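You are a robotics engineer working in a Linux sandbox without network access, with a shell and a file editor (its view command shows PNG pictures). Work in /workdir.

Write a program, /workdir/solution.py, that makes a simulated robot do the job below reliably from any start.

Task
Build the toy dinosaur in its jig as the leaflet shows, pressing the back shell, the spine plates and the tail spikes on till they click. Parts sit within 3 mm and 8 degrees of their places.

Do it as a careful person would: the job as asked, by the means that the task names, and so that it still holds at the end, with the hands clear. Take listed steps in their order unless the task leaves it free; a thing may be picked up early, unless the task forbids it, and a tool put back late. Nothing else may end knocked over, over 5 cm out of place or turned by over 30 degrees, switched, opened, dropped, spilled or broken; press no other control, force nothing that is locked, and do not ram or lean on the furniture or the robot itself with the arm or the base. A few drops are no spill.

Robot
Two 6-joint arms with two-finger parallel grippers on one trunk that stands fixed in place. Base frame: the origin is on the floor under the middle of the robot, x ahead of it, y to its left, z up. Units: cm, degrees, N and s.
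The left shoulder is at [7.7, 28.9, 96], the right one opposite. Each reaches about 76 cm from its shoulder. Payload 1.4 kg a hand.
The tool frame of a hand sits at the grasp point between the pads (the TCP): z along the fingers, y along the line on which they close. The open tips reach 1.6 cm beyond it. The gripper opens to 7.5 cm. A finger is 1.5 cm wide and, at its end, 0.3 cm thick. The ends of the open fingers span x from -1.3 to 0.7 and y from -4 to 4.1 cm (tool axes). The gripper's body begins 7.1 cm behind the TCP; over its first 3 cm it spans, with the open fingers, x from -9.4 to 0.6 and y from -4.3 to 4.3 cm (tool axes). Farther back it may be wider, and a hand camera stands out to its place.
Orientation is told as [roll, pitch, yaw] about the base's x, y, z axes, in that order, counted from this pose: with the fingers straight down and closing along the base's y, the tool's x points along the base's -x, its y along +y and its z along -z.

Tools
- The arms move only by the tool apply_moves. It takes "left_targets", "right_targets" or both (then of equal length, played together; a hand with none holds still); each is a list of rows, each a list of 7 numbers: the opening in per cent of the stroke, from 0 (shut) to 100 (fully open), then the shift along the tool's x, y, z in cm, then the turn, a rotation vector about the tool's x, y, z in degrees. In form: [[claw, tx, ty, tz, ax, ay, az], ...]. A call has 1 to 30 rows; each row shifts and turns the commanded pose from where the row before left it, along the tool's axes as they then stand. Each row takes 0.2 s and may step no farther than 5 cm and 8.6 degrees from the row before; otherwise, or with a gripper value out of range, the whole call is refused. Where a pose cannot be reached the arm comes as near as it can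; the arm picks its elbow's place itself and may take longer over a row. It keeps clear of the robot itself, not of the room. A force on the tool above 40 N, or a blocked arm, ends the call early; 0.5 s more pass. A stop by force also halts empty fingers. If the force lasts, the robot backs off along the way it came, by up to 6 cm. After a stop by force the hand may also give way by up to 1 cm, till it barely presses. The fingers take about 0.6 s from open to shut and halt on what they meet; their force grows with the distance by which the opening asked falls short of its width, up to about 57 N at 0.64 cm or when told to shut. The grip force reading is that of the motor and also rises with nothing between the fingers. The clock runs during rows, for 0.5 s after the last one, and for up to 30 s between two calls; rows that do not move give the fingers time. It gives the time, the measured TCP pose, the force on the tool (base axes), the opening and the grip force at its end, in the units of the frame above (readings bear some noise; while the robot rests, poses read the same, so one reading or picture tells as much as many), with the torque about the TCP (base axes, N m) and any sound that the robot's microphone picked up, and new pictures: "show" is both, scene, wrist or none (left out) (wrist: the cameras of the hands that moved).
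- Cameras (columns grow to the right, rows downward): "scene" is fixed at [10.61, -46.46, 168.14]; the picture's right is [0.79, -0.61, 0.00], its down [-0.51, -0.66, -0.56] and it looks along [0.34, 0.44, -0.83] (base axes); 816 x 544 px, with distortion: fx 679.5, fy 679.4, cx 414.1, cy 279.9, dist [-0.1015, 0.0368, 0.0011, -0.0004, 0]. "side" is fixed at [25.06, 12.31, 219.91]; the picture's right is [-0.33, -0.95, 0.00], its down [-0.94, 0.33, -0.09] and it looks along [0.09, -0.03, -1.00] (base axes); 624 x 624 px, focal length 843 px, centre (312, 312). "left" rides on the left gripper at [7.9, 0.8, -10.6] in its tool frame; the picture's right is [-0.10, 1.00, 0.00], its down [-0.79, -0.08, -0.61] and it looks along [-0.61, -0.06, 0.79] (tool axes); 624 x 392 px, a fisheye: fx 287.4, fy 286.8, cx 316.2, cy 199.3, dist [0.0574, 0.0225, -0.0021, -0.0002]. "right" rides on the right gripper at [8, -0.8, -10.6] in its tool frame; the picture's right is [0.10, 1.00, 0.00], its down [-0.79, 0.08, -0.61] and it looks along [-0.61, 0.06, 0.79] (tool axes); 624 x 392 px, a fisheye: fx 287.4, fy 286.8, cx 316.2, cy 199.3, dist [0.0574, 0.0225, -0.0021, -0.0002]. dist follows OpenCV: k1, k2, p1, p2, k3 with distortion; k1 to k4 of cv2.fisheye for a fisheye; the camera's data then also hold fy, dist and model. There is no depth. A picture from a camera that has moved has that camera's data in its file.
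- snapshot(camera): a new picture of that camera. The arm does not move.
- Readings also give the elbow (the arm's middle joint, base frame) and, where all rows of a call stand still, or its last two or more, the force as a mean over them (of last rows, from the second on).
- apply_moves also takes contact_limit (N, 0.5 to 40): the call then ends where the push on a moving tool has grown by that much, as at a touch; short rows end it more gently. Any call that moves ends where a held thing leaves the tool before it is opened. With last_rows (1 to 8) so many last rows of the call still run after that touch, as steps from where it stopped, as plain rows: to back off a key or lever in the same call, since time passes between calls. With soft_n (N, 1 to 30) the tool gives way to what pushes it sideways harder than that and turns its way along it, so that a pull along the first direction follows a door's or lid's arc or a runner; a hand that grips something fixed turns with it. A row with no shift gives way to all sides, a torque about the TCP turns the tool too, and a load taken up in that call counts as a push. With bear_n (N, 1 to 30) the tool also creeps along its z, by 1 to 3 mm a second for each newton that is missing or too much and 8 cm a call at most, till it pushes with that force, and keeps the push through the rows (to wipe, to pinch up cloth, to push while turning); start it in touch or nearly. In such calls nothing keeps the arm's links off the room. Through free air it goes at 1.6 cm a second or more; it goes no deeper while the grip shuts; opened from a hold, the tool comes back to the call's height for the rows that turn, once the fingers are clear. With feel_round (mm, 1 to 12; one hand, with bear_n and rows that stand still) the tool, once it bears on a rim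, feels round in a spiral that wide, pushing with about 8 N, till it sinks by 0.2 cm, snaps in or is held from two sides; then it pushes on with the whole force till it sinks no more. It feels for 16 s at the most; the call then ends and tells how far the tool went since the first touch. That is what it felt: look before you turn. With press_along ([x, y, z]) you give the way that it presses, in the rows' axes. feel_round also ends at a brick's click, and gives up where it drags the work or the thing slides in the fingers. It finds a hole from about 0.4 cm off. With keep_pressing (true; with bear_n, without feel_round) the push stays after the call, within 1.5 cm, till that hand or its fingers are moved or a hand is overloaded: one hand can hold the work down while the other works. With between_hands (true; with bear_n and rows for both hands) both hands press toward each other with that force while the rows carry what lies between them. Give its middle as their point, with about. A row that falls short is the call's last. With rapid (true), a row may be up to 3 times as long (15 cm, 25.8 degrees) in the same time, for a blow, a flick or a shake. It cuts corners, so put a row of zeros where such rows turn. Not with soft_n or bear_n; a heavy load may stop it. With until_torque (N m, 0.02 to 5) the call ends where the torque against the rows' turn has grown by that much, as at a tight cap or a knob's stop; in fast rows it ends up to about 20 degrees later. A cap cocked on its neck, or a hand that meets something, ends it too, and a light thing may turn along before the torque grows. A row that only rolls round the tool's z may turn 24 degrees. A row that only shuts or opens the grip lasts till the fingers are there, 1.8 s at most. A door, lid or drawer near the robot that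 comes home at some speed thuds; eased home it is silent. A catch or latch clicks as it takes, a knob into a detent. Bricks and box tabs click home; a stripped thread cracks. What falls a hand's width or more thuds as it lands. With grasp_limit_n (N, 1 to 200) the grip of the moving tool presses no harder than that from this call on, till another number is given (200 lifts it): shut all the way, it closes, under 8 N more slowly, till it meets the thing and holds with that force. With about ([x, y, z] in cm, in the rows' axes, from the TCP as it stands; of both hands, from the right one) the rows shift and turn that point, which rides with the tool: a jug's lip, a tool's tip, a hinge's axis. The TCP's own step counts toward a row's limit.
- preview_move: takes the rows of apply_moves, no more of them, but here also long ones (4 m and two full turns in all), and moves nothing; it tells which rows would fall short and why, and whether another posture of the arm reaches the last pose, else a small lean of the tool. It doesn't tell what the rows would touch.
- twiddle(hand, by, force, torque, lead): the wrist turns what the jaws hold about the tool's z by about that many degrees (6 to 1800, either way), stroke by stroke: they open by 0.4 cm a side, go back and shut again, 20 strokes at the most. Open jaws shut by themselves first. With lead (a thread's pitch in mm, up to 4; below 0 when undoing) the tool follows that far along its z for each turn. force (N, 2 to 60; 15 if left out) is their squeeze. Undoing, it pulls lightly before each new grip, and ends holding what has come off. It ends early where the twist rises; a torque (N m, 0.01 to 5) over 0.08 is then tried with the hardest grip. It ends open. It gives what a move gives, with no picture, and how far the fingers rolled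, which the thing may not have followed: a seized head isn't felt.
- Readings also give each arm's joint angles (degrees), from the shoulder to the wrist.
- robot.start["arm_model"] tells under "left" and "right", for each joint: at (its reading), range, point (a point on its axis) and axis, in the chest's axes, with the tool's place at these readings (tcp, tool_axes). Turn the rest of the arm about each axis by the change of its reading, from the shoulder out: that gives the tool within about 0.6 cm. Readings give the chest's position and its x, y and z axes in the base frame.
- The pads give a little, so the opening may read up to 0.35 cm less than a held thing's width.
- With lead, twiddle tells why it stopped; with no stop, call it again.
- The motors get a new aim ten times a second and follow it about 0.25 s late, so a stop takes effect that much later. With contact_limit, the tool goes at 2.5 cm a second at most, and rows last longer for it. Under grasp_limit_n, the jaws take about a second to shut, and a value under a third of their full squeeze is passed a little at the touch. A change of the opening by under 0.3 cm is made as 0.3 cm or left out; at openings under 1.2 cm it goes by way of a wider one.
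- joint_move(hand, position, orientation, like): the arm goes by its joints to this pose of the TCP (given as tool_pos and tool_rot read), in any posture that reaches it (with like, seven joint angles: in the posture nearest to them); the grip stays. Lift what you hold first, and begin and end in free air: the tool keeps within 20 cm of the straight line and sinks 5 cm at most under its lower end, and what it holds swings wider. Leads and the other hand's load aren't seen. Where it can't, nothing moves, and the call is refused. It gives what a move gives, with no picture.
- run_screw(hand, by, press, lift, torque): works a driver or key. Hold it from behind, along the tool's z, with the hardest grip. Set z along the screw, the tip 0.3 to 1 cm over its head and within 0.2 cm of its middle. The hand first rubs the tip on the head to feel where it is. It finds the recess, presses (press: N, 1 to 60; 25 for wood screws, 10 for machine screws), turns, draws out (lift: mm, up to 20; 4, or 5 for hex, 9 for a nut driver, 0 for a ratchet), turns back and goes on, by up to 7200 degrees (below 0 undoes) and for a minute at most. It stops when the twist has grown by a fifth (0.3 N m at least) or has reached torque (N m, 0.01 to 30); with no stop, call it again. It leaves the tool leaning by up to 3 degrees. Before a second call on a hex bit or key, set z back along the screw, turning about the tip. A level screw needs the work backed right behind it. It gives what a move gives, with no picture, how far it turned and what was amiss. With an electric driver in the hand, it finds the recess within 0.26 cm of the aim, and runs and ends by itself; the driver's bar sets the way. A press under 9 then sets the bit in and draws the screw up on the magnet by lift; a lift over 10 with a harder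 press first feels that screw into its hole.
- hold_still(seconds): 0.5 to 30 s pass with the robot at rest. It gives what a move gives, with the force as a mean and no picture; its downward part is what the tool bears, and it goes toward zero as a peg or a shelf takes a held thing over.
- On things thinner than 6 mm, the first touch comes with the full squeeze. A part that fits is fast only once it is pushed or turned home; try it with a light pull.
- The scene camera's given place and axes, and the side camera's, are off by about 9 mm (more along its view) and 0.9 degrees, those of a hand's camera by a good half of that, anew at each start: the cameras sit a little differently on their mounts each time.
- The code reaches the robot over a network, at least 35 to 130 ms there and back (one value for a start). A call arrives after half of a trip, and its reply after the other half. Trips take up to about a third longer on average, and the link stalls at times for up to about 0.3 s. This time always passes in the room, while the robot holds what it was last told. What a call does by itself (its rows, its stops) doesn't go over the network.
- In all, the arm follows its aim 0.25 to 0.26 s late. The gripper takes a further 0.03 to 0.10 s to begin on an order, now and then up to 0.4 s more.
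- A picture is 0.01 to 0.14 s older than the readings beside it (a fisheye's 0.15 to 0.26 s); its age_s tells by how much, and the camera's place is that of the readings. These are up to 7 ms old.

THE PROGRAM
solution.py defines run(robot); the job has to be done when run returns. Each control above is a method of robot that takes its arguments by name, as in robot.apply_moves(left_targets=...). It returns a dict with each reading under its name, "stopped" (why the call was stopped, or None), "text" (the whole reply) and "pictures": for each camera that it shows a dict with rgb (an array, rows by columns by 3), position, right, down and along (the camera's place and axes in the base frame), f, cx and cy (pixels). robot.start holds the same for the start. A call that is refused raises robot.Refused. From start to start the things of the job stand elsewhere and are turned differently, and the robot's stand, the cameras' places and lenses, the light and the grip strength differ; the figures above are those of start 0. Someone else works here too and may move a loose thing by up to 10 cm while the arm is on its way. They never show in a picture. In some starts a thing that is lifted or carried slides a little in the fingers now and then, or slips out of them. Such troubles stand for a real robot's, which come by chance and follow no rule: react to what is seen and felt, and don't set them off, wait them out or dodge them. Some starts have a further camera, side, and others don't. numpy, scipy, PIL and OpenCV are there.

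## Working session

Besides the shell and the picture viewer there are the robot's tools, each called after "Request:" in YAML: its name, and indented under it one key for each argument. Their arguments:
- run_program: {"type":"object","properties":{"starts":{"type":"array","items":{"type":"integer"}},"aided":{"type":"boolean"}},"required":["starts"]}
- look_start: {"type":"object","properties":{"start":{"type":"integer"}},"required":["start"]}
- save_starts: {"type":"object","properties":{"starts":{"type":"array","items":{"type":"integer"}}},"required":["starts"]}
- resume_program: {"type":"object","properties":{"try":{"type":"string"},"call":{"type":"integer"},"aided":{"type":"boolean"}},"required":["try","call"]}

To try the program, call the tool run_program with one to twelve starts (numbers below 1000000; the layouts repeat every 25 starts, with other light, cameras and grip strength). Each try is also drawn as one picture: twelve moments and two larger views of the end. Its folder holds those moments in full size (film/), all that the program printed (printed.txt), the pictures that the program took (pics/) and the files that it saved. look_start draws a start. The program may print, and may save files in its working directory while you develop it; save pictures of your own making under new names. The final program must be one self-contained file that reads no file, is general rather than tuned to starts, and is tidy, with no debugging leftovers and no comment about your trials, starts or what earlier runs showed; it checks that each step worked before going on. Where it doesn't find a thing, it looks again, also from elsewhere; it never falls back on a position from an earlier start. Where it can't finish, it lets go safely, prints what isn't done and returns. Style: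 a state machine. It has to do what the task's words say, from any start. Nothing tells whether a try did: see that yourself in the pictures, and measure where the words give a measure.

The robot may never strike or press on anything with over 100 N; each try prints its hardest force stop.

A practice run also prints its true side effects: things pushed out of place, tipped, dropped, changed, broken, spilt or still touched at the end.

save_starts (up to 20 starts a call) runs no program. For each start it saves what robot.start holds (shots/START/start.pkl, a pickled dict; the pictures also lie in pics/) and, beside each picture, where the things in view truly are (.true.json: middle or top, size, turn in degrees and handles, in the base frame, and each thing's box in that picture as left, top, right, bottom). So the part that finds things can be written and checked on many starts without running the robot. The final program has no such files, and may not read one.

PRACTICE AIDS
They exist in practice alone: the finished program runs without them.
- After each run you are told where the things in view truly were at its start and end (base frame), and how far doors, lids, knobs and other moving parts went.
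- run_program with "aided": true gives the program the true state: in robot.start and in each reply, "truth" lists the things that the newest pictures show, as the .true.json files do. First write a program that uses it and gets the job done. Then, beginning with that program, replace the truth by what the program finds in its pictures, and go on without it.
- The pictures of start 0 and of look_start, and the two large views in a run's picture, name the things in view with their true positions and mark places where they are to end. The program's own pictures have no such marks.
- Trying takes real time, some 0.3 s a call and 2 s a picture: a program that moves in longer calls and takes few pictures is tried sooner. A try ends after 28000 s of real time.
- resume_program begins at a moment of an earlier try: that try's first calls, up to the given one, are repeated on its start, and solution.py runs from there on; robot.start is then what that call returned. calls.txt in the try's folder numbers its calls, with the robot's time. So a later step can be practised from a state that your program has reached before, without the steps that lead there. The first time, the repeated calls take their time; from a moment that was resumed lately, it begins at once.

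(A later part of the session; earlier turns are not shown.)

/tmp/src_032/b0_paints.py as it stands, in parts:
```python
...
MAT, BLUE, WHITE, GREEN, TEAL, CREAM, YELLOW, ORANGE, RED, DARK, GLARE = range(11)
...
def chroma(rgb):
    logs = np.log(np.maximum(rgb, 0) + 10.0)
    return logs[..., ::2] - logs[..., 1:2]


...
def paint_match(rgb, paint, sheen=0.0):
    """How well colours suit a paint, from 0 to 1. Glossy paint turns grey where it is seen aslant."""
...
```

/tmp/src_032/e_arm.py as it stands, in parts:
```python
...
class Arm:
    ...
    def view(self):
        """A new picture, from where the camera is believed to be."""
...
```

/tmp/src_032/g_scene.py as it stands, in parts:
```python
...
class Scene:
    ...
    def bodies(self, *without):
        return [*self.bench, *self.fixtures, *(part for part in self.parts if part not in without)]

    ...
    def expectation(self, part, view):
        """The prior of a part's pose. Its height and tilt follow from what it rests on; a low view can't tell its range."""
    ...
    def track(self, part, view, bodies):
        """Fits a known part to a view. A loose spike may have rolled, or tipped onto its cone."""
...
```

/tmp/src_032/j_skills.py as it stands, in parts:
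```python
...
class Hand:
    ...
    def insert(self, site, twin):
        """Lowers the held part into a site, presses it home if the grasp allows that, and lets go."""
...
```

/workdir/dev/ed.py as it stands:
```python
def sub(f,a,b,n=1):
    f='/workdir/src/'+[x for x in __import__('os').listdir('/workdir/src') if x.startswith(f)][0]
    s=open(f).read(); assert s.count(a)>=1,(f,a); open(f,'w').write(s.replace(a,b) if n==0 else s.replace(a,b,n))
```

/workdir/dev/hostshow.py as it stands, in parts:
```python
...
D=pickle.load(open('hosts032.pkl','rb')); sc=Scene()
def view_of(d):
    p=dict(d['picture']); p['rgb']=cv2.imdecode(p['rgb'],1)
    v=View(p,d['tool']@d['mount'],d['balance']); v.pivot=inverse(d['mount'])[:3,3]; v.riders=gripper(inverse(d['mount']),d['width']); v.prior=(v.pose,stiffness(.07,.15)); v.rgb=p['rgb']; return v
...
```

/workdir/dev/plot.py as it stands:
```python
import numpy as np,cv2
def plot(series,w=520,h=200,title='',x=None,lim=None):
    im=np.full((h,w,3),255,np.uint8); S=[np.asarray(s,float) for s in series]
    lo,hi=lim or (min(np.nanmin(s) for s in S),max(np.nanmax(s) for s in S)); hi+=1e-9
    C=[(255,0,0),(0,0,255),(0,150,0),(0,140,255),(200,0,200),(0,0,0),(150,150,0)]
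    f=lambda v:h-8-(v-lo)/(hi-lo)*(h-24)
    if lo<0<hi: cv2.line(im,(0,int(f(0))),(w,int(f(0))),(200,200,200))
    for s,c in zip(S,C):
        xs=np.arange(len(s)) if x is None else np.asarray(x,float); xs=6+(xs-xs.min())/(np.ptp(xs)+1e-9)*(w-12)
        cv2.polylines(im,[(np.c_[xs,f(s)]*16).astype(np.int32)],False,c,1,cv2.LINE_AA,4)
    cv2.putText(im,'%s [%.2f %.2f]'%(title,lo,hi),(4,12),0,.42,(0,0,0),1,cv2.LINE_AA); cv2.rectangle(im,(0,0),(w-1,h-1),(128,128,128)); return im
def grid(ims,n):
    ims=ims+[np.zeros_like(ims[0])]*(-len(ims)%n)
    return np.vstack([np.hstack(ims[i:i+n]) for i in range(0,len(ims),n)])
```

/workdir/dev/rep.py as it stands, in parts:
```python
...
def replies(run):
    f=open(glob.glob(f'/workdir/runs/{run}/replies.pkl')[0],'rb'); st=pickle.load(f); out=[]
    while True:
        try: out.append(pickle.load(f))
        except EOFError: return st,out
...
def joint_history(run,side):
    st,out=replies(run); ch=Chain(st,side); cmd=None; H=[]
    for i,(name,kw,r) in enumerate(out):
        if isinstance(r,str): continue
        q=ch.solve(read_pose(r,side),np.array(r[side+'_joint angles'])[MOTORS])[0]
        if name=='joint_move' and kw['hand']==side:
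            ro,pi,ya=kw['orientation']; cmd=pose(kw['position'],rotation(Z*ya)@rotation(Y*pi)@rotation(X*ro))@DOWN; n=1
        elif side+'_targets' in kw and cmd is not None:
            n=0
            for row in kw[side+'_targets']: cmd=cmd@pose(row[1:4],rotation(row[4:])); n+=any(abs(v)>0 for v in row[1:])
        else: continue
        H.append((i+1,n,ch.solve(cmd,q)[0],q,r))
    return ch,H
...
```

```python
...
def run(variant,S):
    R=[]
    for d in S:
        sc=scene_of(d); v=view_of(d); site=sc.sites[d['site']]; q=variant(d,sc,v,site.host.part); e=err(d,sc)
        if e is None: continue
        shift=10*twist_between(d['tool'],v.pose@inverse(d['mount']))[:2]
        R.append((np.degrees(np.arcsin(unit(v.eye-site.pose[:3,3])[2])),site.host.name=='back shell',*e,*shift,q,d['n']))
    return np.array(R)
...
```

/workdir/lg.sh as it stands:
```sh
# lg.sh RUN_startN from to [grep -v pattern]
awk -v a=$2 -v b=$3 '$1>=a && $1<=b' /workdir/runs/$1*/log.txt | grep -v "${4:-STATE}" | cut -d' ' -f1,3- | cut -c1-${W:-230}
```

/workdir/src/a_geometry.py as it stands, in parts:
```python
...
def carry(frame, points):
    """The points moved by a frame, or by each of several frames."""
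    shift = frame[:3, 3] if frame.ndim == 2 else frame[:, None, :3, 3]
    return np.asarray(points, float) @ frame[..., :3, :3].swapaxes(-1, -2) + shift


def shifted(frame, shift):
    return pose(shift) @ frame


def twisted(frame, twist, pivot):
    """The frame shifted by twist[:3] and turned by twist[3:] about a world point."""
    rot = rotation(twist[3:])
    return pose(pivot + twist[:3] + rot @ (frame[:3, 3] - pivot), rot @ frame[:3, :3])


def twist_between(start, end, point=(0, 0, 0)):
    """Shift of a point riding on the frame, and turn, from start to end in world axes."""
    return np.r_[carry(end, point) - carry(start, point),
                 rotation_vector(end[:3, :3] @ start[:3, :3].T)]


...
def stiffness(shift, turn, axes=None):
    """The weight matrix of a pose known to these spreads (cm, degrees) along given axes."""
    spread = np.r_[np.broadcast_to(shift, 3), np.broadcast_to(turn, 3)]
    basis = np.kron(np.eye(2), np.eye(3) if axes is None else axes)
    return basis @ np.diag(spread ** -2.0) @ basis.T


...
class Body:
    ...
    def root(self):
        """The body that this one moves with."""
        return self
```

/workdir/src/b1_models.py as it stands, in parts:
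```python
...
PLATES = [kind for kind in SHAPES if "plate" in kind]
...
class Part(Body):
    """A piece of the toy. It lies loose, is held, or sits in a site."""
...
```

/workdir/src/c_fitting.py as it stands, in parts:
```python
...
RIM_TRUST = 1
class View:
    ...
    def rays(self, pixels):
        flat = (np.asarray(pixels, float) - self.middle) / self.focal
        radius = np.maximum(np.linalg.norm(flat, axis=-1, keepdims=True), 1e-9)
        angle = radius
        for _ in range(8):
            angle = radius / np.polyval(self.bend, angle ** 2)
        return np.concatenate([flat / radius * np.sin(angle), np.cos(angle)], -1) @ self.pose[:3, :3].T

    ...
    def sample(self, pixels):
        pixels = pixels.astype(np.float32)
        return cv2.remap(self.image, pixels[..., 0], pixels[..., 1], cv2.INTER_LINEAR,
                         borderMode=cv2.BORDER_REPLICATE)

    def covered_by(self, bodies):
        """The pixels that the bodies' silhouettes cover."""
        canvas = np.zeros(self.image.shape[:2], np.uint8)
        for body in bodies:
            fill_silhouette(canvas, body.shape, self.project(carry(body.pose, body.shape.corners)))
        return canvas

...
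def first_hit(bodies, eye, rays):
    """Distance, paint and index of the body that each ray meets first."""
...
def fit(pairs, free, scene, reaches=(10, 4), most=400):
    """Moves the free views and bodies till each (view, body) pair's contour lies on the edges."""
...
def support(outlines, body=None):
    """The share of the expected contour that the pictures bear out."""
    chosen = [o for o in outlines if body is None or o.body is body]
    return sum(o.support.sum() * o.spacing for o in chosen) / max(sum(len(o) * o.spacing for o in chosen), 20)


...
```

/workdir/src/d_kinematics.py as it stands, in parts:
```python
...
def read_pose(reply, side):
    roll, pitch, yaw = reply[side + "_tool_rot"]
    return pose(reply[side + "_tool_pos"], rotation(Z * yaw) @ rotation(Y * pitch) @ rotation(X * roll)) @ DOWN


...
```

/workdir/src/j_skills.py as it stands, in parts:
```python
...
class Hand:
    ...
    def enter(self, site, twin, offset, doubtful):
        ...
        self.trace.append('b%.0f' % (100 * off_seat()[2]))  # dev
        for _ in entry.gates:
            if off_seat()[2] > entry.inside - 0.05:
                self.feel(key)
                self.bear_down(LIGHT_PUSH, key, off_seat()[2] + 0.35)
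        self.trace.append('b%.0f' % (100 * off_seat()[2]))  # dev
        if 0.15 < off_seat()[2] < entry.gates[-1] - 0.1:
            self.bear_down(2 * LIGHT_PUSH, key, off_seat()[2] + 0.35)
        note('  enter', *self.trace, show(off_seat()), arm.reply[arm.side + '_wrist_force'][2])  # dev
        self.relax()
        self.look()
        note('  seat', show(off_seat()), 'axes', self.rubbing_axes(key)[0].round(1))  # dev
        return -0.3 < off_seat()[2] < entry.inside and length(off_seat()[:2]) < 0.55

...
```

```bash
cd /workdir && for d in runs/032_*; do echo "== $d: $(grep -h 'MISHAP' $d/log.txt | cut -d' ' -f4- | sort | uniq -c | sort -rn | head -7 | awk '{$1=$1};1' | tr '\n' ';')"; done; grep -n "CLUB_HOLES\|NECK_SLOT\|TAIL_SLOTS\|BACK_SLOTS" src/b1_models.py | head -5; sed -n '/^def make_head/,/^def make_plate/p' src/b1_models.py; sed -n '/^def make_jig/,/^def /p' src/b1_models.py; cat src/b0_paints.py | sed -n 1,50p
```

```text
== runs/032_start25: 9 no small plate is within reach;1 the small plate is not where it should be;1 stopped in row 1 (right hand): the force on the tool passed its limit at 40 N (the readings are from after the stop); the commanded pose is now the measured one;
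== runs/032_start26: 2 the medium plate is not where it should be;1 the small plate has slid in the fingers;1 the fingers missed the medium plate;
== runs/032_start27: 3 the back is not where it should be;2 the place is out of reach;2 no leg is within reach;1 the leg is not where it should be;1 the back does not snap;1 stopped in row 8 (left hand): the arm was blocked; the commanded pose is now the measured one;1 stopped in row 10 (left hand): the arm was blocked; the commanded pose is now the measured one;
== runs/032_start28: 6 the large plate is not where it should be;1 the large plate slipped out;1 the large plate has slid in the fingers;1 the head slipped out;1 the belly has slid in the fingers;1 no large plate is to be seen;
== runs/032_start29: 7 the fingers missed the spike;1 the small plate has slid in the fingers;
== runs/032_start30: 2 the small plate is not where it should be;1 the place is out of reach;1 the fingers don't get round the back;
== runs/032_start31: 3 the fingers missed the spike;1 the spike is not where it should be;1 the spike has slid in the fingers;1 the head has slid in the fingers;1 the fingers don't get round the spike;1 the fingers don't get round the back;
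== runs/032_start32: 7 the small plate is not where it should be;7 the fingers missed the spike;4 the large plate is not where it should be;2 the medium plate does not go in;1 the fingers don't get round the spike;1 stopped in row 1 (right hand): the force on the tool passed its limit at 40 N (the readings are from after the stop); the commanded pose is now the measured one;
== runs/032_start33: 6 no small plate is to be seen;2 the small plate has slid in the fingers;1 the small plate is not where it should be;1 the small plate does not go in;1 the medium plate has slid in the fingers;1 stopped in row 3 (left hand): the force on the tool passed its limit at 40 N (the readings are from after the stop); the commanded pose is now the measured one;1 stopped in row 1 (left hand): the force on the tool passed its limit at 40 N (the readings are from after the stop); the commanded pose is now the measured one;
== runs/032_start46: 2 the small plate is not where it should be;1 the tail is not where it should be;1 the small plate has slid in the fingers;1 no tail is within reach;
128:                 + [boss(*s, TEAL) for s in BACK_SLOTS], [slot(*s) for s in BACK_SLOTS])
146:                 + stud(1.05, 0.45, 0.52, 0.775, 0.2) + [boss(*NECK_SLOT, GREEN)], [slot(*NECK_SLOT)])
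156:                 + stud(1.05, 0.45, 0.52, 0.775, 0.2) + [boss(*s, GREEN) for s in TAIL_SLOTS],
157:                 [slot(*s) for s in TAIL_SLOTS] + [(circle(hole, 0.225), Z) for hole in CLUB_HOLES])
179:BACK_SLOTS = [(4.8, 3.12), (2.4, 3.52), (0, 3.62), (-2.4, 3.52), (-4.8, 3.12)]
def make_head():
    """The origin lies under the face that carries the stud; x points to the snout."""
    rings = [section(*s, 2.83, 20) for s in (
        (0, 1.19, 0, 2.58), (2.08, 1.0, 0.32, 2.42), (3.63, 0.865, 0.38, 2.12), (4.89, 1.07, 0, 2.24),
        (6.41, 0.915, 0.05, 1.75), (7.48, 0.63, 0.15, 1.27), (7.81, 0.24, 0.44, 0.97))]
    return Shape([(np.vstack(rings[a:b]), GREEN) for a, b in ((0, 2), (1, 3), (2, 4), (3, 5), (4, 7))]
                 + stud(1.05, 0.45, 0.52, 0.775, 0.2) + [boss(*NECK_SLOT, GREEN)], [slot(*NECK_SLOT)])


def make_tail():
    """The origin lies under the face that carries the stud; x points to the club."""
    rings = [section(*s, 20) for s in (
        (0, 1.185, 0, 2.59, 2.85), (3.23, 1.005, 0.03, 2.14, 2.85), (6.21, 0.825, 0.04, 1.57, 2.85),
        (7.27, 1.595, 0, 1.45, 4.8), (11.22, 1.595, 0, 1.47, 4.8), (12.07, 0.7, 0.37, 1.13, 4.8),
        (12.19, 0.25, 0.51, 0.93, 4.8))]
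    return Shape([(np.vstack(rings[a:b]), GREEN) for a, b in ((0, 3), (2, 4), (3, 7))]
                 + stud(1.05, 0.45, 0.52, 0.775, 0.2) + [boss(*s, GREEN) for s in TAIL_SLOTS],
                 [slot(*s) for s in TAIL_SLOTS] + [(circle(hole, 0.225), Z) for hole in CLUB_HOLES])


def make_plate(half_width, height, paint):


# ---------------------------------------------------------------- colours

MAT, BLUE, WHITE, GREEN, TEAL, CREAM, YELLOW, ORANGE, RED, DARK, GLARE = range(11)
# Per paint, the corners of the region of log(red / green), log(blue / green) that it shows in any light.
PAINT_REGIONS = [
    [(0.15, -0.17), (0.21, -0.22), (0.23, -0.3), (0.17, -0.26)], [(-0.18, 0.23), (-0.15, 0.13), (-0.05, 0.08)],
    [(-0.03, 0.03), (0.05, -0.08), (0, -0.05)], [(-0.2, -0.17), (-0.55, -0.42), (-0.75, -0.75), (-0.11, -0.42)],
    [(-0.2, -0.02), (-0.8, -0.11), (-0.8, -0.17), (-0.22, -0.13)], [(-0.01, -0.12), (0.05, -0.5), (0.16, -0.47)],
    [(0.11, -0.5), (0.15, -0.5), (0.19, -1.45), (0.13, -1.45)], [(0.32, -0.26), (0.48, -0.42), (0.6, -1), (0.48, -0.8)],
    [(0.35, -0.02), (1.15, -0.04), (1.15, -0.16)], [(-0.04, 0.06), (0.05, -0.06), (0, 0)]]
MAT_CHROMA = np.array([0.2, -0.24])


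def chroma(rgb):
    logs = np.log(np.maximum(rgb, 0) + 10.0)
    return logs[..., ::2] - logs[..., 1:2]


def chroma_cells(values):
    return np.clip(np.asarray(values) * 100 + 150.5, 0, 300).astype(np.int32)


def make_paint_table(regions):
    table = []
    for corners in regions:
        outside = cv2.fillConvexPoly(np.ones((301, 301), np.uint8), cv2.convexHull(chroma_cells(corners)), 0)
        table.append(np.exp(-0.5 * (ndimage.distance_transform_edt(outside.T) / 4.5) ** 2))
    return np.array(table, np.float32)


PAINT_TABLE = make_paint_table(PAINT_REGIONS)
SHEEN_TABLE = make_paint_table([corners + [(0.03, 0)] * (paint in (GREEN, TEAL)) for paint, corners in enumerate(PAINT_REGIONS)])
LIKELIEST_PAINT = np.where(PAINT_TABLE.max(0) > 0.1, PAINT_TABLE.argmax(0), -1).astype(np.int8)


def glare(rgb):
    """How nearly colours are burnt out, as white and cream can be, from 0 to 1."""
    return np.clip((np.minimum(rgb[..., 0], rgb[..., 1]) - 228) / 14, 0, 1) * (rgb[..., 2] > 190)


def paint_match(rgb, paint, sheen=0.0):
    """How well colours suit a paint, from 0 to 1. Glossy paint turns grey where it is seen aslant."""
    cells = chroma_cells(chroma(rgb))
    match = PAINT_TABLE[paint, cells[..., 0], cells[..., 1]]
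    if sheen:
        match = np.maximum(match, sheen * SHEEN_TABLE[paint, cells[..., 0], cells[..., 1]] * (rgb.mean(-1) < 150))
    match = np.maximum(match, glare(rgb) * ((paint == WHITE) | (paint == CREAM)))
    return np.where(paint == DARK, match * np.clip((135 - rgb.mean(-1)) / 40, 0, 1), match)
```

```bash
cd /workdir && sed -n '160,215p' src/b1_models.py; grep -n "def make_bench" -A26 src/b1_models.py | head -40; cat dev/hostshow.py | head -20; cat dev/lib.py | head -30
```

```text
def make_plate(half_width, height, paint):
    """The origin is the middle of the shoulder over the tab; x runs along the plate."""
    edge = [(0.7, 0.15, 0), (half_width, 0.15, 0.466 * height), (0.16, 0.15, height)]
    face = [(0.64, 0.25, 0.06), (half_width - 0.08, 0.25, 0.466 * height), (0.11, 0.25, height - 0.08)]
    return Shape([(np.vstack(mirrored(edge + face)), paint), (box(-0.4, 0.4, -0.15, 0.15, -0.7, 0.1), paint)])


def make_spike():
    """The origin is the middle of the shoulder over the pin."""
    body = np.vstack([level(z, r, r) for z, r in ((0, 0.6), (0.9, 0.6), (2.58, 0.15))])
    return Shape([(body, CREAM), (np.vstack([level(z, 0.2, 0.2, 2, 8) for z in (0.1, -0.63)]), CREAM)])


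TABLE_Z = -0.8
MAT_EDGES = (-17.46, 15.42, -47.21, 38.73)
TABLE_EDGES = (-21, 45, -66, 54)
WALL = Body(Shape([(box(-70, 70, -80, -66, -5, 80), WHITE)]), np.eye(4), "wall")
TRAY = Body(Shape([(box(5.5, 50, 46.5, 110, 30, 48), DARK)]), np.eye(4), "tray")
PEG = (1.3, 1.6)
BACK_SLOTS = [(4.8, 3.12), (2.4, 3.52), (0, 3.62), (-2.4, 3.52), (-4.8, 3.12)]
NECK_SLOT = (1.71, 2.68)
TAIL_SLOTS = [(1.61, 2.6), (4.3, 2.14)]
CLUB_HOLES = [(x, y, 1.41) for y in (0.9, -0.9) for x in (8.11, 10.51)]
SHAPES = {"belly": make_belly(), "back": make_back(), "leg": make_leg(), "head": make_head(),
          "tail": make_tail(), "spike": make_spike(), "small plate": make_plate(0.94, 1.89, YELLOW),
          "medium plate": make_plate(1.05, 2.45, ORANGE), "large plate": make_plate(1.1, 2.96, RED)}
COUNTS = {"belly": 1, "back": 1, "leg": 4, "head": 1, "tail": 1, "spike": 4,
          "small plate": 4, "medium plate": 3, "large plate": 1}
PLATES = [kind for kind in SHAPES if "plate" in kind]
# The directions, in a part's own axes, that can point down while it lies loose.
RESTS = {"belly": [-Z, Z], "back": [-Z, (0, 0.74, 0.67), (0, -0.74, 0.67)],
         "leg": [-Z, (1, 0, 0.04), (-0.45, 0.89, -0.03), (-0.45, -0.89, -0.03), (0, 1, -0.03), (0, -1, -0.03),
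                 (-0.98, 0, -0.2)],
         "head": [-Z, (0.03, 1, 0), (0.03, -1, 0), (0.19, 0, 0.98)],
         "tail": [-Z, (-0.05, 1, 0), (-0.05, -1, 0), (0.13, 0, 0.99)],
         "spike": [X, (0.966, 0, 0.258)], **{kind: [Y] for kind in PLATES}}


def twins(kind):
    """The turns of a part about its own z that leave it looking the same."""
    return [turned(Z * angle) for angle in ((0,) if kind in ("leg", "head", "tail") else (0, 180))]


def mismatch(kind, frame, other):
    """By how many cm and degrees two poses of a part differ."""
    turn = min(length(twist_between(frame @ twin, other)[3:]) for twin in twins(kind))
    return (length(twist_between(frame, other, SHAPES[kind].centre)[:3]),
            angle_between(frame[:3, 2], other[:3, 2]) if kind == "spike" else turn)


class Part(Body):
    """A piece of the toy. It lies loose, is held, or sits in a site."""

    def __init__(self, kind, frame):
        self.site = None
        super().__init__(SHAPES[kind], frame, kind)
76:def make_bench():
77-    """Jig, mat and racks. The origin lies on the mat under the cradle; the head end is +y."""
78-    jig = [(box(-2.6, 2.6, -6.87, 6.87, 1, 3.8), WHITE), (box(-5.44, 5.44, -19.46, 15.96, 0, 1), BLUE),
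79-           (box(-4.71, -3.3, 10.22, 14.23, 1, 1.01), WHITE), (box(-4.71, -3.3, -18.02, -14.01, 1, 1.01), WHITE)]
80-    jig_rims = [(rectangle(-2.6, 2.6, -6.87, 6.87, 3.8), Z)]
81-    for half, y0, y1 in ((1.65, 11.04, 13.51), (2.19, -17.99, -14.33)):
82-        jig.append((box(-half, half, y0, y1, 1, 4.2), WHITE))
83-        jig += [(box(side * half, side * (half - 0.35), y0, y1, 4.2, 4.69), WHITE) for side in (1, -1)]
84-        top = rectangle(0.35 - half, half - 0.35, y0, y1, 4.2)
85-        jig_rims += [(top[:2], Z), (top[2:4], Z)]
86-    racks = [(3.5, 11.98, -42.75, -23.77), (-3, 0, -40.75, -24.76)]
87-    rack_rims = [(rectangle(*rack, 1.2), Z) for rack in racks]
88-    rack_rims += [(circle((-1.5, -38.76 + 4 * k, 1.2), 0.26), Z) for k in range(4)]
89-    mat = [(box(*MAT_EDGES, TABLE_Z, 0), MAT), (box(-17.04, -15.61, -45.78, -36.77, 0, 0.01), WHITE)]
90-    return [Body(Shape(jig, jig_rims), np.eye(4), "jig"), Body(Shape(mat), np.eye(4), "mat"),
91-            Body(Shape([(box(*rack, 0, 1.2), WHITE) for rack in racks], rack_rims), np.eye(4), "racks")]
92-
93-
94-def make_leaflet(leeway=(0, 0, 0)):
95-    """The leaflet on its stand, swollen by a leeway. The origin is the middle of its lower edge."""
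96-    corners = np.vstack([box(0, 20, -21, 21, 0, 0.5), box(15, 15.5, -21, 21, 26.5, 26.5)])
97-    return Shape([(np.vstack([corners + shift for shift in mirrored(leeway)]), WHITE)])
98-
99-
100-def make_belly():
101-    """The origin is the middle of the top face; x runs along the shell."""
102-    stations = [(4.37, 2.71, 2.6), (5.22, 2.6, 2.42), (5.98, 2.25, 2.24), (6.54, 1.79, 1.87), (6.8, 1.24, 1.38)]
from bt import *
from plot import grid
D=pickle.load(open('hosts032.pkl','rb')); sc=Scene()
def view_of(d):
    p=dict(d['picture']); p['rgb']=cv2.imdecode(p['rgb'],1)
    v=View(p,d['tool']@d['mount'],d['balance']); v.pivot=inverse(d['mount'])[:3,3]; v.riders=gripper(inverse(d['mount']),d['width']); v.prior=(v.pose,stiffness(.07,.15)); v.rgb=p['rgb']; return v
if __name__=='__main__':
    S=[d for d in D if d['k']==2 and d['kind'] in PLATES]; ims=[]
    for d in S[int(sys.argv[1])::len(S)//15][:15]:
        v=view_of(d); P=sc.sites[d['site']].pose[:3,3]; c=v.project(P+Z*.5); h=2.6/length(P-v.eye)*290; s=150/h
        im=cv2.warpAffine((255*(v.rgb[:,:,::-1]/255)**.75).astype(np.uint8),np.c_[np.eye(2)*s,150-c*s],(300,300),flags=cv2.INTER_CUBIC)
        e=unit(P-v.eye); cv2.putText(im,'%s %d el%.0f az%.0f'%(d['run'][-2:],d['n'],-np.degrees(np.arcsin(e[2])),heading(e)),(4,16),0,.5,(0,0,255),2); ims.append(im)
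    cv2.imwrite('/workdir/v/a.png',grid(ims,5))
import sys,glob,pickle,os,json,time
sys.path.insert(0,'/workdir')
os.environ.setdefault('OMP_NUM_THREADS','1'); os.environ.setdefault('OPENBLAS_NUM_THREADS','1')
for _f in sorted(glob.glob('/workdir/src/*.py')): exec(compile(open(_f).read(),_f,'exec'))
from mont import mont
np.set_printoptions(precision=3,suppress=True,linewidth=170)
def campose(p):
    u,_,v=np.linalg.svd(np.array([p['right'],p['down'],p['along']]).T); return pose(p['position'],u@v)
def greyworld(rgb):
    c=chroma(rgb[::3,::3].astype(float)).reshape(-1,2); b=rgb[::3,::3].mean(2).ravel()
    c=c[(b>90)&(b<235)]; m=np.zeros(2)
    for r in (.2,.12,.07,.05):
        k=np.linalg.norm(c-m,axis=1)<r
        if k.sum()>50: m=np.median(c[k],0)
    return m
def draw(view,outlines,scale=3,box=None,found=False,gamma=.8):
    if box is None:
        P=np.vstack([view.project(carry(o.body.pose,o.points)) for o in outlines]); box=np.r_[P.min(0)-8,P.max(0)+8]
    x0,y0,x1,y1=np.clip(box,0,[624,392,624,392]).astype(int)
    im=(255*np.clip(view.image[y0:y1,x0:x1,::-1]/255,0,1)**gamma).astype(np.uint8)
    if scale>20: scale=scale/max(im.shape[:2])
    im=cv2.resize(im,None,fx=scale,fy=scale,interpolation=cv2.INTER_CUBIC)
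    for o in outlines:
        for p,s in zip(view.project(carry(o.body.pose,o.points)),o.support):
            q=((p-[x0,y0]+.5)*scale-.5)*16
            cv2.circle(im,(int(q[0]),int(q[1])),14,(255,255,0) if s>.3 else (0,0,255),-1,cv2.LINE_AA,4)
    return im
def note(*w): pass
def pictures(): return 0
def show(t): return '[%s|%s]' % (' '.join('%.1f' % (10 * v) for v in t[:3]), ' '.join('%.1f' % v for v in t[3:]))
```

```bash
cd /workdir && cat > /tmp/e1.py <<'E'
import sys; sys.path.insert(0,'/workdir/dev')
from ed import sub
sub('c','RIM_TRUST = 1\n','')
sub('c','''        self.trust = np.where(self.rim, RIM_TRUST if isinstance(body, Part) else 1, 1)\n''','')
sub('c',' * self.trust','')
sub('b2','''    def takes(self, kind):''','''    @property
    def ideal(self):
        """The pose that it has if every part under it sits just where it should."""
        return self.local if self.host is None else self.host.ideal @ self.local

    @property
    def rolls(self):
        """Whether a push at its side would roll the part that it is on."""
        return self.host is not None and self.host.kind in ("head", "tail") and self.kind in PLATES

    def takes(self, kind):''')
sub('b2','''

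class Site:''','''# Per kind of part, by how much it may be shifted and turned as it sits in its place, along and about the jig's axes.
PLAY = {"belly": ([0.08, 0.15, 0.01], [0.4, 1, 1]), "back": ([0.1, 0.17, 0.08], [0.7, 1.5, 1]),
        "leg": ([0.15, 0.18, 0.02], [2, 1.5, 2.5]), "head": ([0.15, 0.18, 0.01], [0.7, 6, 2.5]),
        "tail": ([0.15, 0.18, 0.01], [0.7, 6, 2.5]), **{kind: ([0.12, 0.12, 0.05], 2.5) for kind in ("spike", *PLATES)}}


class Site:''')
sub('g','''            seat = part.site.pose
            drift = twist_between(seat, part.pose, part.pivot) * [1, 1, 0, 0, 0, 1]
            return twisted(seat, drift, carry(seat, part.pivot)), stiffness([0.12, 0.12, 0.03], 1.5)
''','''            return part.site.pose if part.name in ("spike", *PLATES) else part.site.ideal, stiffness(*PLAY[part.name])
''')
sub('g','''        """Fits a known part to a view. A loose spike may have rolled, or tipped onto its cone."""
        starts, fits = [part.pose], []
''','''        """Fits a known part, with all that is fast on it, to a view. It may have slid in its place, or rolled."""
        starts, fits, reaches = [part.pose], [], (10, 5)
''')
sub('g','''        for part.pose in starts:
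            part.prior = self.expectation(part, view)
            fits.append((support(fit([(view, part)], [part], bodies, (10, 5))), part.pose, part.prior))
        part.quality, part.pose, part.prior = max(fits, key=lambda found: found[0] + 0.08 * (found is fits[0]))
''','''        if part.site is not None:
            starts, reaches = [shifted(self.expectation(part, view)[0], Y * slide) for slide in (0, -0.2, 0.2)], (6, 4)
        pairs, bias = [(view, other) for other in self.parts if other.root is part], 0.08 * (part.site is None)
        for part.pose in starts:
            part.prior = self.expectation(part, view)
            fits.append((support(fit(pairs, [part], bodies, reaches)), part.pose, part.prior))
        part.quality, part.pose, part.prior = max(fits, key=lambda found: found[0] + bias * (found is fits[0]))

    def refine(self, view, parts, bodies):
        """Fits these parts, those that they sit on, and the view itself."""
        hosts = [part.site.host.part for part in parts if part.root is part and part.site and part.site.host]
        before = {part.root: part.root.pose for part in (*hosts, *parts)}
        for part in before:
            self.track(part, view, bodies)
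            if part.quality < 0.35:
                part.pose = before[part]
        seen = [part for part in before if part.quality >= 0.35]
        if seen:
            pairs = [(view, body) for body in self.bench + [part for part in self.parts if part.root in seen]]
            view.quality = support(fit(pairs, [view, *seen], bodies, (4, 3)))
        return before  # dev
''')
sub('g','''        before = [part.pose for part in parts]
        for part in parts:
            self.track(part, view, bodies)
        seen = [part for part in parts if part.quality > (0.6 if part.fixed else 0.4)]
        if seen:
            outlines = fit([(view, body) for body in self.bench + seen], [view, *seen], bodies, (4, 3))
            view.quality = support(outlines)
        for part, frame in zip(parts, before):
            part.pose = part.pose if part in seen else frame
''','''        self.before = {part: part.pose for part in self.parts}  # dev
        self.refine(view, parts, bodies)
''')
sub('g','''for p, f in zip(parts, before)))  # dev''','''for p, f in self.before.items() if p in parts and p.root is p or p.root is p and p is not arm.held and np.abs(p.pose - f).max() > 1e-6))  # dev''')
E
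python3 /tmp/e1.py && cat >> dev/t_host.py <<'E'
E
cat > dev/t_host2.py <<'E'
from t_host import *
def real(d,sc,v,h):
    sc.refine(v,[h],sc.bodies()); return h.root.quality
def old(d,sc,v,h):
    h.root.pose=[p for p in d['after'] if p[0]==h.root.name][0][1]; return 0
def keep(d,sc,v,h): return 0
if __name__=='__main__':
  for kinds in sys.argv[1].split(','):
    S=[d for d in D if (d['kind'] in PLATES if kinds=='plate' else d['kind']==kinds) and '| ' in d['text'] and len(d['before'])==len(d['sites']) and sc.sites[d['site']].host is not None]
    S=S[::1+len(S)//int(sys.argv[2])]
    for f in (old,keep,real):
        t=time.time(); R=run(f,S); e=R[:,2:4]; print(kinds,len(R),f.__name__,'x%.1f±%.1f y%.1f±%.1f'%(e[:,0].mean(),e[:,0].std(),e[:,1].mean(),e[:,1].std()),'bad',(np.abs(e).max(1)>1.5).sum(),'q',np.percentile(R[:,6],[5,50]).round(2),'%.1fs'%((time.time()-t)/len(S)),flush=True)
E
cd dev && (python3 t_host2.py plate,back 90 & python3 t_host2.py leg,head,tail 50; wait)
```

```text
leg 46 old x-3.6±27.5 y0.1±0.4 bad 46 q [0. 0.] 0.0s
plate 86 old x-0.2±1.2 y0.7±1.9 bad 47 q [0. 0.] 0.0s
leg 46 keep x-3.8±27.5 y-0.3±1.1 bad 46 q [0. 0.] 0.0s
plate 86 keep x-0.2±1.2 y0.7±1.8 bad 47 q [0. 0.] 0.0s
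leg 46 real x-3.7±27.5 y0.0±0.3 bad 46 q [0.56 0.74] 0.2s
head 23 old x-0.1±0.4 y0.3±0.5 bad 1 q [0. 0.] 0.0s
head 23 keep x0.1±0.7 y0.3±0.7 bad 3 q [0. 0.] 0.0s
head 23 real x-0.1±0.4 y0.3±0.3 bad 0 q [0.62 0.84] 0.1s
tail 22 old x-0.0±0.5 y-0.5±0.6 bad 2 q [0. 0.] 0.0s
tail 22 keep x-0.4±0.8 y-0.3±1.1 bad 6 q [0. 0.] 0.0s
tail 22 real x0.2±0.4 y-0.7±0.6 bad 3 q [0.61 0.86] 0.2s
plate 86 real x0.1±0.5 y-0.0±0.8 bad 7 q [0.46 0.6 ] 0.6s
back 26 old x0.3±0.5 y-0.1±0.6 bad 2 q [0. 0.] 0.0s
back 26 keep x0.3±0.7 y-0.1±0.8 bad 3 q [0. 0.] 0.0s
back 26 real x0.4±0.6 y0.2±0.5 bad 3 q [0.   0.52] 0.3s
```

```bash
cd /workdir/dev && cat bt.py | head -24; cat > red.py <<'E'
from hostshow import *
import collections
for kind,paint in (('large plate',RED),('medium plate',ORANGE),('small plate',YELLOW)):
  by=collections.defaultdict(list)
  for d in D[::2]:
    for name,frame,held,sname,fixed in d['after']:
        if name==kind and (held or fixed):
            v=view_of(d); p=Part(name,frame); px=np.argwhere(cv2.erode(v.covered_by([p]),np.ones((5,5)))&v.open_pixels)[:,::-1]
            if len(px)>30:
                o=[Part(n,f) for n,f,*_ in d['after'] if f is not frame]
                px=px[first_hit([p,*o],v.eye,v.rays(px))[2]==0]
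                if len(px)>10: by[d['run']].append(v.sample(px[None])[0][::max(1,len(px)//100)])
            break
  for r,c in by.items():
    c=np.vstack(c); h=chroma(c); print(kind[:3],r[-2:],len(c),'r',np.percentile(h[:,0],[10,50,90]).round(2),'b',np.percentile(h[:,1],[10,50,90]).round(2),'m%.2f'%paint_match(c,paint).mean(),np.median(c,0).round())
E
python3 red.py
```

```text
# bt.py RUN_startN from to : belief vs truth at each 'seat' (or all looks with 'all'); errors = belief - truth in mm, world axes
from rep import *
import re
KIND={'back shell':'back','belly shell':'belly','dinosaur leg':'leg','dinosaur head':'head','dinosaur tail':'tail','small spine plate':'small plate','medium spine plate':'medium plate','large spine plate':'large plate','tail spike':'spike'}
def beliefs(run):
    f=open(f'/workdir/runs/{run}/beliefs.pkl','rb'); o={}
    while True:
        try: b=pickle.load(f); o[b[0]]=b[1:]
        except EOFError: return o
def truths(run):
    c=f'/workdir/runs/{run}/truths.pkl'
    if not os.path.exists(c):
        st,out=replies(run); out=[o for o in out if not isinstance(o[2],str)]
        L=[t for t in st['truth'] if 'large' in t['name']][0]['centre']; jig=np.array([L[0]-10.5,L[1]+30.75,72.8])
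        pickle.dump({i+1:[(KIND[t['name']],np.array(t['centre'])-jig,t['yaw'],t['tilt']) for t in o[2]['truth'] if t['name'] in KIND] for i,o in enumerate(out) if o[2]['pictures']},open(c,'wb'))
    return pickle.load(open(c,'rb'))
def match(T,name,frame):
    c=carry(frame,SHAPES[name].centre); m=[t for t in T if t[0]==name]
    if not m: return None
    t=min(m,key=lambda t:length(t[1]-c)); return c-t[1],(heading(frame[:3,0])-t[2]-90*(name=='leg')+90)%180-90,np.degrees(np.arccos(min(frame[2,2],1))),t[3]
def fmt(m): return 'none' if m is None else '(%4.1f %4.1f %4.1f y%2.0f t%.0f/%d)'%(*(10*m[0]),*m[1:])
if __name__=='__main__':
    run=sys.argv[1]; a,b=int(sys.argv[2]),int(sys.argv[3]); B,T=beliefs(run),truths(run); host=None
    for l in open(f'/workdir/runs/{run}/log.txt'):
lar 25 779 r [0.48 0.91 0.97] b [-0.24 -0.13 -0.07] m0.63 [99. 36. 28.]
lar 26 834 r [0.61 0.95 1.08] b [-0.22 -0.15 -0.1 ] m0.58 [138.  48.  41.]
lar 28 407 r [0.68 0.91 1.  ] b [-0.35 -0.27 -0.21] m0.06 [77. 25. 16.]
lar 29 655 r [0.38 0.87 0.98] b [-0.24 -0.15 -0.08] m0.48 [88. 34. 27.]
lar 30 798 r [0.57 0.93 1.06] b [-0.24 -0.15 -0.07] m0.60 [147.  50.  41.]
lar 31 1354 r [0.5  0.87 1.04] b [-0.27 -0.15 -0.07] m0.54 [143.  50.  42.]
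lar 32 825 r [0.4  0.96 1.05] b [-0.2  -0.12 -0.05] m0.72 [123.  40.  34.]
lar 33 2046 r [0.5  0.94 1.05] b [-0.22 -0.13 -0.04] m0.70 [129.  43.  36.]
lar 46 1383 r [0.35 0.93 1.03] b [-0.23 -0.11 -0.05] m0.70 [178.  66.  58.]
med 25 1325 r [0.27 0.51 0.55] b [-0.86 -0.71 -0.4 ] m0.86 [160.  97.  41.]
med 26 1067 r [0.44 0.54 0.58] b [-0.94 -0.82 -0.62] m0.89 [110.  60.  21.]
med 28 701 r [0.07 0.55 0.6 ] b [-1.02 -0.83 -0.39] m0.68 [143.  79.  28.]
med 29 419 r [0.37 0.5  0.58] b [-0.99 -0.68 -0.15] m0.66 [96. 53. 24.]
med 30 1221 r [0.43 0.51 0.56] b [-0.96 -0.81 -0.63] m0.84 [90. 50. 17.]
med 31 1330 r [0.38 0.53 0.81] b [-0.9  -0.76 -0.41] m0.74 [135.  82.  32.]
med 32 3138 r [0.23 0.54 0.6 ] b [-0.89 -0.73 -0.35] m0.75 [103.  57.  23.]
med 33 2088 r [0.36 0.53 0.57] b [-0.96 -0.81 -0.44] m0.86 [158.  90.  33.]
med 46 1478 r [0.4  0.52 0.57] b [-0.93 -0.74 -0.18] m0.69 [197. 115.  51.]
sma 25 633 r [0.09 0.15 0.25] b [-1.15 -0.98 -0.56] m0.81 [162. 137.  49.]
sma 26 760 r [0.04 0.16 0.2 ] b [-1.29 -1.13 -0.8 ] m0.84 [100.  82.  19.]
sma 28 885 r [0.04 0.18 0.23] b [-1.31 -1.1  -0.52] m0.76 [115.  91.  31.]
sma 29 401 r [0.09 0.14 0.18] b [-1.28 -1.04 -0.59] m0.89 [108.  95.  30.]
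sma 30 918 r [-0.02  0.14  0.19] b [-1.34 -1.01 -0.49] m0.71 [108. 103.  35.]
sma 31 733 r [0.1  0.21 0.42] b [-1.16 -0.8  -0.42] m0.43 [167. 113.  47.]
sma 32 6026 r [-0.39  0.08  0.19] b [-1.17 -0.54 -0.04] m0.48 [86. 83. 46.]
sma 33 3119 r [0.07 0.16 0.2 ] b [-1.25 -1.01 -0.59] m0.85 [125. 104.  31.]
sma 46 2772 r [0.1  0.16 0.21] b [-1.25 -1.1  -0.69] m0.84 [126. 103.  30.]
```

```bash
cd /workdir && for d in runs/032_*; do echo "== ${d#runs/032_}: $(grep -h '  press ' $d/log.txt | awk '{printf "%s%s ", $4, ($0 ~ /snap/ ? "" : "X@" $1)}')"; done; grep -h "STATE" runs/032_start29/log.txt | tail -1; grep -c "press_home" runs/032_*/log.txt | tr '\n' ' '; W=170 bash lg.sh 032_start27 0 5000 "look#\|STATE\|lower\|at grasp\|width\|  grasp\|  held" | cut -c1-170 | head -60
```

```text
== start25: 20 20 13 20 13 13 13 17 
== start26: 20 13 17 17 17 17 17 7X@1518 
== start27: 
== start28: 17 17 17 17 
== start29: 20 17 17 13 17 13 17 17 17 
== start30: 20 0 13 17 17 17 17X@1345 32X@1554 7X@1585 
== start31: 20 13 17 17 13 17 17 17 17 
== start32: 20 0 13 17 0 13 17 17 17 
== start33: 20 13 32X@1057 17 17 0 13 17 13 7X@2277 
== start46: 20 17 17 13 17 17 
1872 2187s STATE report cpu 141
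runs/032_start25/log.txt:2 runs/032_start26/log.txt:1 runs/032_start27/log.txt:1 runs/032_start28/log.txt:2 runs/032_start29/log.txt:1 runs/032_start30/log.txt:2 runs/032_start31/log.txt:1 runs/032_start32/log.txt:2 runs/032_start33/log.txt:3 runs/032_start46/log.txt:1 50 missing []
50 PLAN belly shell left cost 0.6 from [ 0.5 24.8  1.3] to belly shell [0. 0. 0.]  [[0.0, 1.0, 0.0], [-0.26, 0.0, -0.97], [0.16, 0.0, 0.37]]
89   enter 4,6,7 3,5,-6 > [-0.6 1.1 1.5|0.2 -0.2 -0.1] 0 b-4 b-4 [-1.9 1.9 -0.4|0.3 0.0 -0.1] 3.0
91   seat [-1.4 1.3 -0.4|0.1 0.0 -0.1] axes [ 0. -1. -0.]
98 PLAN leg left cost 2.1 from [-2.9 35.2  2.9] to leg [0. 0. 0.]  [[0.0, -1.0, 0.0], [-0.38, 0.0, -0.92], [1.59, 0.0, 5.35]]
145   enter 1,-3,9 -4,5,0 > [0.1 0.2 7.1|-0.3 -0.6 0.0] 0 b5 b5 [-3.4 1.3 0.5|-0.1 0.4 -0.3] 3.6
147   seat [-2.8 1.8 0.6|-0.0 0.2 -0.2] axes [ 1.  0. -0.]
156 PLAN leg left cost 3.6 from [-8.2 39.8  2. ] to leg [0. 0. 0.]  [[0.0, 1.0, 0.0], [0.38, 0.0, -0.92], [0.81, 0.0, 5.35]]
201   enter -19,23,-15 > [-1.7 1.8 6.4|0.3 0.5 0.2] 0 b5 b5 [-2.4 2.0 0.5|0.3 0.5 0.2] 3.1
203   seat [-1.8 1.9 1.0|0.3 0.5 0.2] axes [ 1. -0.  0.]
212 PLAN leg left cost 6.1 from [-12.8  15.1   2.8] to None [-10.8   3.5   0. ]  [[0.0, 1.0, 0.0], [0.0, 0.0, -1.0], [0.78, 0.0, 5.18]]
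244   down [-0.6 -0.3 0.4|0.3 -0.0 0.1]
251 PLAN leg left cost 2.1 from [-10.6   4.    2.8] to leg [-0.  0.  0.]  [[0.0, -1.0, 0.0], [-0.38, 0.0, -0.92], [1.59, 0.0, 5.35]]
288   enter -40,30,20 24,-12,34 > [4.7 -1.2 14.6|-1.7 -0.1 0.0] -61 HIGH
291 MISHAP the place is out of reach
297 REPLAN cost 6.5 to None [-10.   -4.3   0. ]
298   ! apply_moves stopped in row 8 (left hand): the arm was blocked; the commanded pose is now the measured one None 
298 MISHAP stopped in row 8 (left hand): the arm was blocked; the commanded pose is now the measured one
299   ! apply_moves stopped in row 1 (left hand): the arm was blocked; the commanded pose is now the measured one None 
301 REPLAN cost 6.5 to None [-10.   -4.3   0. ]
311   down [-0.3 0.4 -0.2|0.3 0.0 0.1]
318 PLAN leg right cost 2.4 from [-10.6  -3.9   2.9] to leg [ 0. -0.  0.]  [[0.0, -1.0, 0.0], [-0.38, 0.0, -0.92], [1.59, 0.0, 5.35]]
341 MISHAP the place is out of reach
346 REPLAN cost 6.7 to None [-10.   -4.3   0. ]
357   down [-0.3 -0.6 -0.8|0.1 -0.1 -0.1]
364 PLAN leg right cost 2.4 from [-10.6  -4.    2.9] to leg [ 0. -0.  0.]  [[0.0, -1.0, 0.0], [-0.38, 0.0, -0.92], [1.59, 0.0, 5.35]]
409   enter 1,-6,10 -7,-6,-11 > [-0.5 -1.2 6.4|0.2 0.7 -0.1] 0 b-10 b-10 [-3.6 -1.5 -1.0|0.3 1.5 0.1] 2.9
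411   seat [-3.4 -1.5 -0.2|0.3 1.3 0.1] axes [ 1.   0.1 -0. ]
420 PLAN leg left cost 13.3 from [11.1  3.4  2.9] to None [-10.8  -3.5   0. ]  [[-1.0, 0.0, 0.0], [0.0, 0.71, -0.71], [0.51, -0.91, 5.31]]
424 MISHAP the leg is not where it should be
430 PLAN leg left cost inf from [7.3 2.8 1.4] to None [4.7 3.  2.8]  [[0.0, 1.0, 0.0], [0.0, 0.0, -1.0], [0.78, 0.0, 5.18]]
430 MISHAP no leg is within reach
438 found [] missing ['leg']
441 found [('leg', array([15. ,  4. ,  0.6]), np.float64(0.4))] missing []
441 PLAN leg left cost inf from [15.   4.   0.6] to None [12.3  5.   0.5]  [[0.0, 1.0, 0.0], [0.0, 0.0, -1.0], [0.78, 0.0, 5.18]]
441 MISHAP no leg is within reach
449 found [] missing ['leg']
452 found [('leg', array([7.3, 3.2, 1.6]), np.float64(0.71))] missing []
452 PLAN leg left cost 34.7 from [7.3 3.2 1.6] to None [-12.   25.7   3. ] rough [[-0.05, 0.96, 0.27], [0.69, -0.16, 0.7], [0.13, 0.18, 3.57]]
485   down [-0.6 0.4 -0.3|-0.2 -0.1 -0.2]
495 found [] missing ['leg']
498 found [('leg', array([-12.9,  27.1,   1.2]), np.float64(0.83))] missing []
498 PLAN leg left cost 12.7 from [-12.9  27.1   1.2] to None [-11.1   4.    0. ]  [[0.0, 1.0, 0.0], [0.87, 0.0, -0.5], [-0.01, 0.0, 4.6]]
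531   down [0.2 -0.2 -0.6|0.2 0.1 -0.1]
538 PLAN leg right cost 4.5 from [-10.4   3.9   2.9] to leg [-0. -0.  0.]  [[0.0, 1.0, 0.0], [0.5, 0.0, -0.87], [0.68, 0.0, 5.29]]
583   enter 3,0,5 3,0,3 > [0.3 -0.1 7.5|-0.2 0.3 0.0] 0 b-3 b-3 [-0.0 -0.4 -0.3|-0.3 0.6 -0.8] 2.7
585   seat [0.3 -0.6 0.5|-0.3 0.6 -1.0] axes [ 1.  -0.1  0. ]
594 PLAN head right cost 4.0 from [ -8.5 -44.5   1.4] to None [-14.8  -3.1   0. ]  [[0.0, 1.0, 0.0], [0.0, 0.0, -1.0], [2.8, 0.0, 2.28]]
628   down [-0.0 0.4 -0.1|0.2 -0.1 -0.0]
635 PLAN head left cost 0.0 from [-13.1  -0.1   1.3] to head [0. 0. 0.]  [[0.0, 1.0, 0.0], [0.0, 0.0, -1.0], [2.8, 0.0, 2.28]]
687   enter 2,-3,6 -6,-0,-15 > [-1.9 0.2 8.6|0.7 0.4 -0.0] 0 b15 b15 [-2.3 2.5 1.5|1.3 -0.1 -0.5] 3.7
689   seat [-1.1 1.8 2.1|1.0 -0.2 -0.7] axes [-0. -1.  0.]
696 PLAN tail right cost 0.5 from [-11.2 -13.    1.3] to tail [ 0. -0.  0.]  [[0.0, -1.0, 0.0], [-0.26, 0.0, -0.97], [3.35, 0.0, 2.02]]
743   enter -18,2,41 -27,-7,-3 > [0.2 0.8 9.0|-1.1 -0.7 -0.3] 0 b-11 b-11 [-2.0 -1.6 -1.1|-1.7 -0.4 -0.1] 5.0
745   seat [-2.0 -1.2 -0.3|-1.5 -0.4 -0.0] axes [ 0.  1. -0.]
752 PLAN back shell left cost 13.0 from [12.3 35.6  2.2] to None [-10.5  12.    0.6]  [[0.0, -1.0, 0.0], [0.61, 0.0, -0.79], [-3.14, 0.0, 1.7]]
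771 MISHAP the back is not where it should be
777 PLAN back shell left cost 10.6 from [13.9 36.   2. ] to None [-10.5  12.    0.6]  [[0.0, 1.0, 0.0], [0.71, 0.0, -0.71], [-0.91, 0.0, 1.46]]
780 MISHAP the back is not where it should be
786 PLAN back shell left cost 72.4 from [ 9.3 32.3  2.2] to None [-2.4 26.5  3.7] rough [[0.2, -0.79, 0.58], [0.65, 0.55, 0.52], [-3.34, -0.62, 0.15]]
```

```bash
cd /workdir && W=150 bash lg.sh 032_start27 268 300 "STATE" | head -24; cd dev; python3 - <<'E'
from rep import *
st,out=replies('032_start27'); out=[o for o in out if not isinstance(o[2],str)]
for i in list(range(276,300,2))+[339,340]:
    r=out[i][2]; s='left' if i<330 else 'right'; print(i+1,out[i][0][:5],r[s+'_tool_pos'],r[s+'_joint angles'],r[s+'_wrist_force'])
E
cd ..; W=170 bash lg.sh 032_start27 765 1200 "STATE\|lower\|at grasp\|width\|  grasp\|  held\|look#.* \[[^|]*|[^|]*\]$" | head -40
```

```text
268  look#268 0.57 [0.0 0.0 0.3|0.0 -0.1 0.0] | leg 0.71 [-0.1 0.1 0.0|0.1 -0.1 -1.2]
268   grasp [0.0 -0.2 -0.3|1.2 0.1 0.8] glimpse [0.2 0.0 -0.3|0.0 -0.5 -0.0]
274  look#274 0.73 [0.8 0.8 -1.9|0.1 0.2 0.0] | belly 0.66 [-9.3 -2.9 1.5|0.2 11.9 0.5]
274   held 0.79 [-0.1 0.0 0.2|-0.3 0.0 -0.0] w 2.41
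286  look#286 0.51 [-10.4 7.5 -2.3|0.5 2.1 0.2] | belly 0.53 [0.0 0.0 0.0|0.0 0.0 0.0]
288   enter -40,30,20 24,-12,34 > [4.7 -1.2 14.6|-1.7 -0.1 0.0] -61 HIGH
291 MISHAP the place is out of reach
297 REPLAN cost 6.5 to None [-10.   -4.3   0. ]
298   ! apply_moves stopped in row 8 (left hand): the arm was blocked; the commanded pose is now the measured one None 
298 MISHAP stopped in row 8 (left hand): the arm was blocked; the commanded pose is now the measured one
299   ! apply_moves stopped in row 1 (left hand): the arm was blocked; the commanded pose is now the measured one None 
277 apply [46.6, 2.52, 82.27] [34.6, 69.5, 0.0, 31.2, 77.3, 99.4, 31.8] [-4.5, 3.0, -0.1]
279 apply [48.11, 1.74, 83.27] [34.3, 71.4, 0.0, 25.0, 77.9, 99.2, 31.3] [6.6, -5.2, 1.3]
281 apply [47.23, 2.41, 81.73] [34.3, 74.0, 0.0, 23.4, 80.4, 99.3, 31.3] [2.8, -1.7, -0.4]
283 apply [47.24, 2.48, 81.78] [34.2, 72.7, 0.0, 25.9, 79.0, 99.3, 31.3] [-0.7, 0.1, -1.0]
285 apply [47.16, 2.37, 81.49] [34.2, 73.8, 0.0, 24.4, 79.7, 98.9, 31.3] [-1.3, 0.0, -1.2]
287 apply [47.81, 1.84, 81.68] [34.2, 73.6, 0.0, 24.2, 78.0, 98.5, 31.1] [-3.2, 2.1, -0.8]
289 apply [48.2, 1.45, 81.78] [34.3, 72.0, 0.0, 27.1, 75.1, 98.3, 31.1] [-3.0, 1.1, -2.0]
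291 apply [48.01, 1.65, 84.51] [34.2, 68.8, 0.0, 27.1, 77.3, 98.2, 30.8] [-0.3, -0.5, -2.0]
293 apply [48.32, 1.47, 86.38] [34.0, 68.1, 0.0, 24.3, 79.1, 97.8, 30.7] [7.7, -5.8, 1.0]
295 apply [46.93, 2.52, 88.03] [34.0, 66.8, 0.0, 23.1, 84.6, 98.0, 30.6] [4.4, -2.5, -0.2]
297 joint [46.89, 2.58, 88.02] [34.0, 67.2, 0.0, 22.3, 85.2, 98.0, 30.6] [5.2, -4.3, 0.3]
299 apply [41.34, 1.69, 84.89] [40.6, 34.1, 0.0, 90.8, 33.1, 97.4, 8.1] [-4.4, 3.0, -2.1]
340 apply [39.43, 1.7, 81.23] [46.3, 45.5, 0.0, 78.8, 50.4, 112.3, 81.0] [-0.6, -1.4, -2.6]
341 apply [39.51, 1.68, 82.58] [46.2, 44.4, 0.0, 77.7, 52.5, 112.2, 81.0] [0.2, -0.3, -2.9]
771 MISHAP the back is not where it should be
777 PLAN back shell left cost 10.6 from [13.9 36.   2. ] to None [-10.5  12.    0.6]  [[0.0, 1.0, 0.0], [0.71, 0.0, -0.71], [-0.91, 0.0, 1.46]]
780 MISHAP the back is not where it should be
786 PLAN back shell left cost 72.4 from [ 9.3 32.3  2.2] to None [-2.4 26.5  3.7] rough [[0.2, -0.79, 0.58], [0.65, 0.55, 0.52], [-3.34, -0.62, 0.15]]
789 MISHAP the back is not where it should be
796   ! apply_moves stopped in row 10 (left hand): the arm was blocked; the commanded pose is now the measured one None 
796 MISHAP stopped in row 10 (left hand): the arm was blocked; the commanded pose is now the measured one
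797   ! apply_moves stopped in row 1 (left hand): the arm was blocked; the commanded pose is now the measured one None 
802 found [] missing ['back']
805 found [('back', array([12.6, 36. ,  2.1]), np.float64(0.94))] missing []
805 PLAN back shell left cost 9.9 from [12.6 36.   2.1] to None [-2.  24.   0.6]  [[0.0, 1.0, 0.0], [0.61, 0.0, -0.79], [-0.8, 0.0, 1.58]]
842   down [-0.5 -0.3 0.0|-0.2 -0.1 -0.1]
850 PLAN back shell left cost 4.1 from [-1.9 23.7  2.1] to back shell [0. 0. 0.]  [[0.0, -1.0, 0.0], [0.26, 0.0, -0.97], [-0.21, 0.0, 1.87]]
905   enter -3,1,9 -6,-2,-14 > [-0.2 -1.5 2.0|-0.3 0.1 -0.0] -36 b20 b20 [-1.0 -1.9 1.4|-0.5 0.2 -0.1] 7.9
907   seat [0.6 -1.7 1.9|-0.8 0.1 -0.0] axes [ 0. -1. -0.]
915 MISHAP the back does not snap
```

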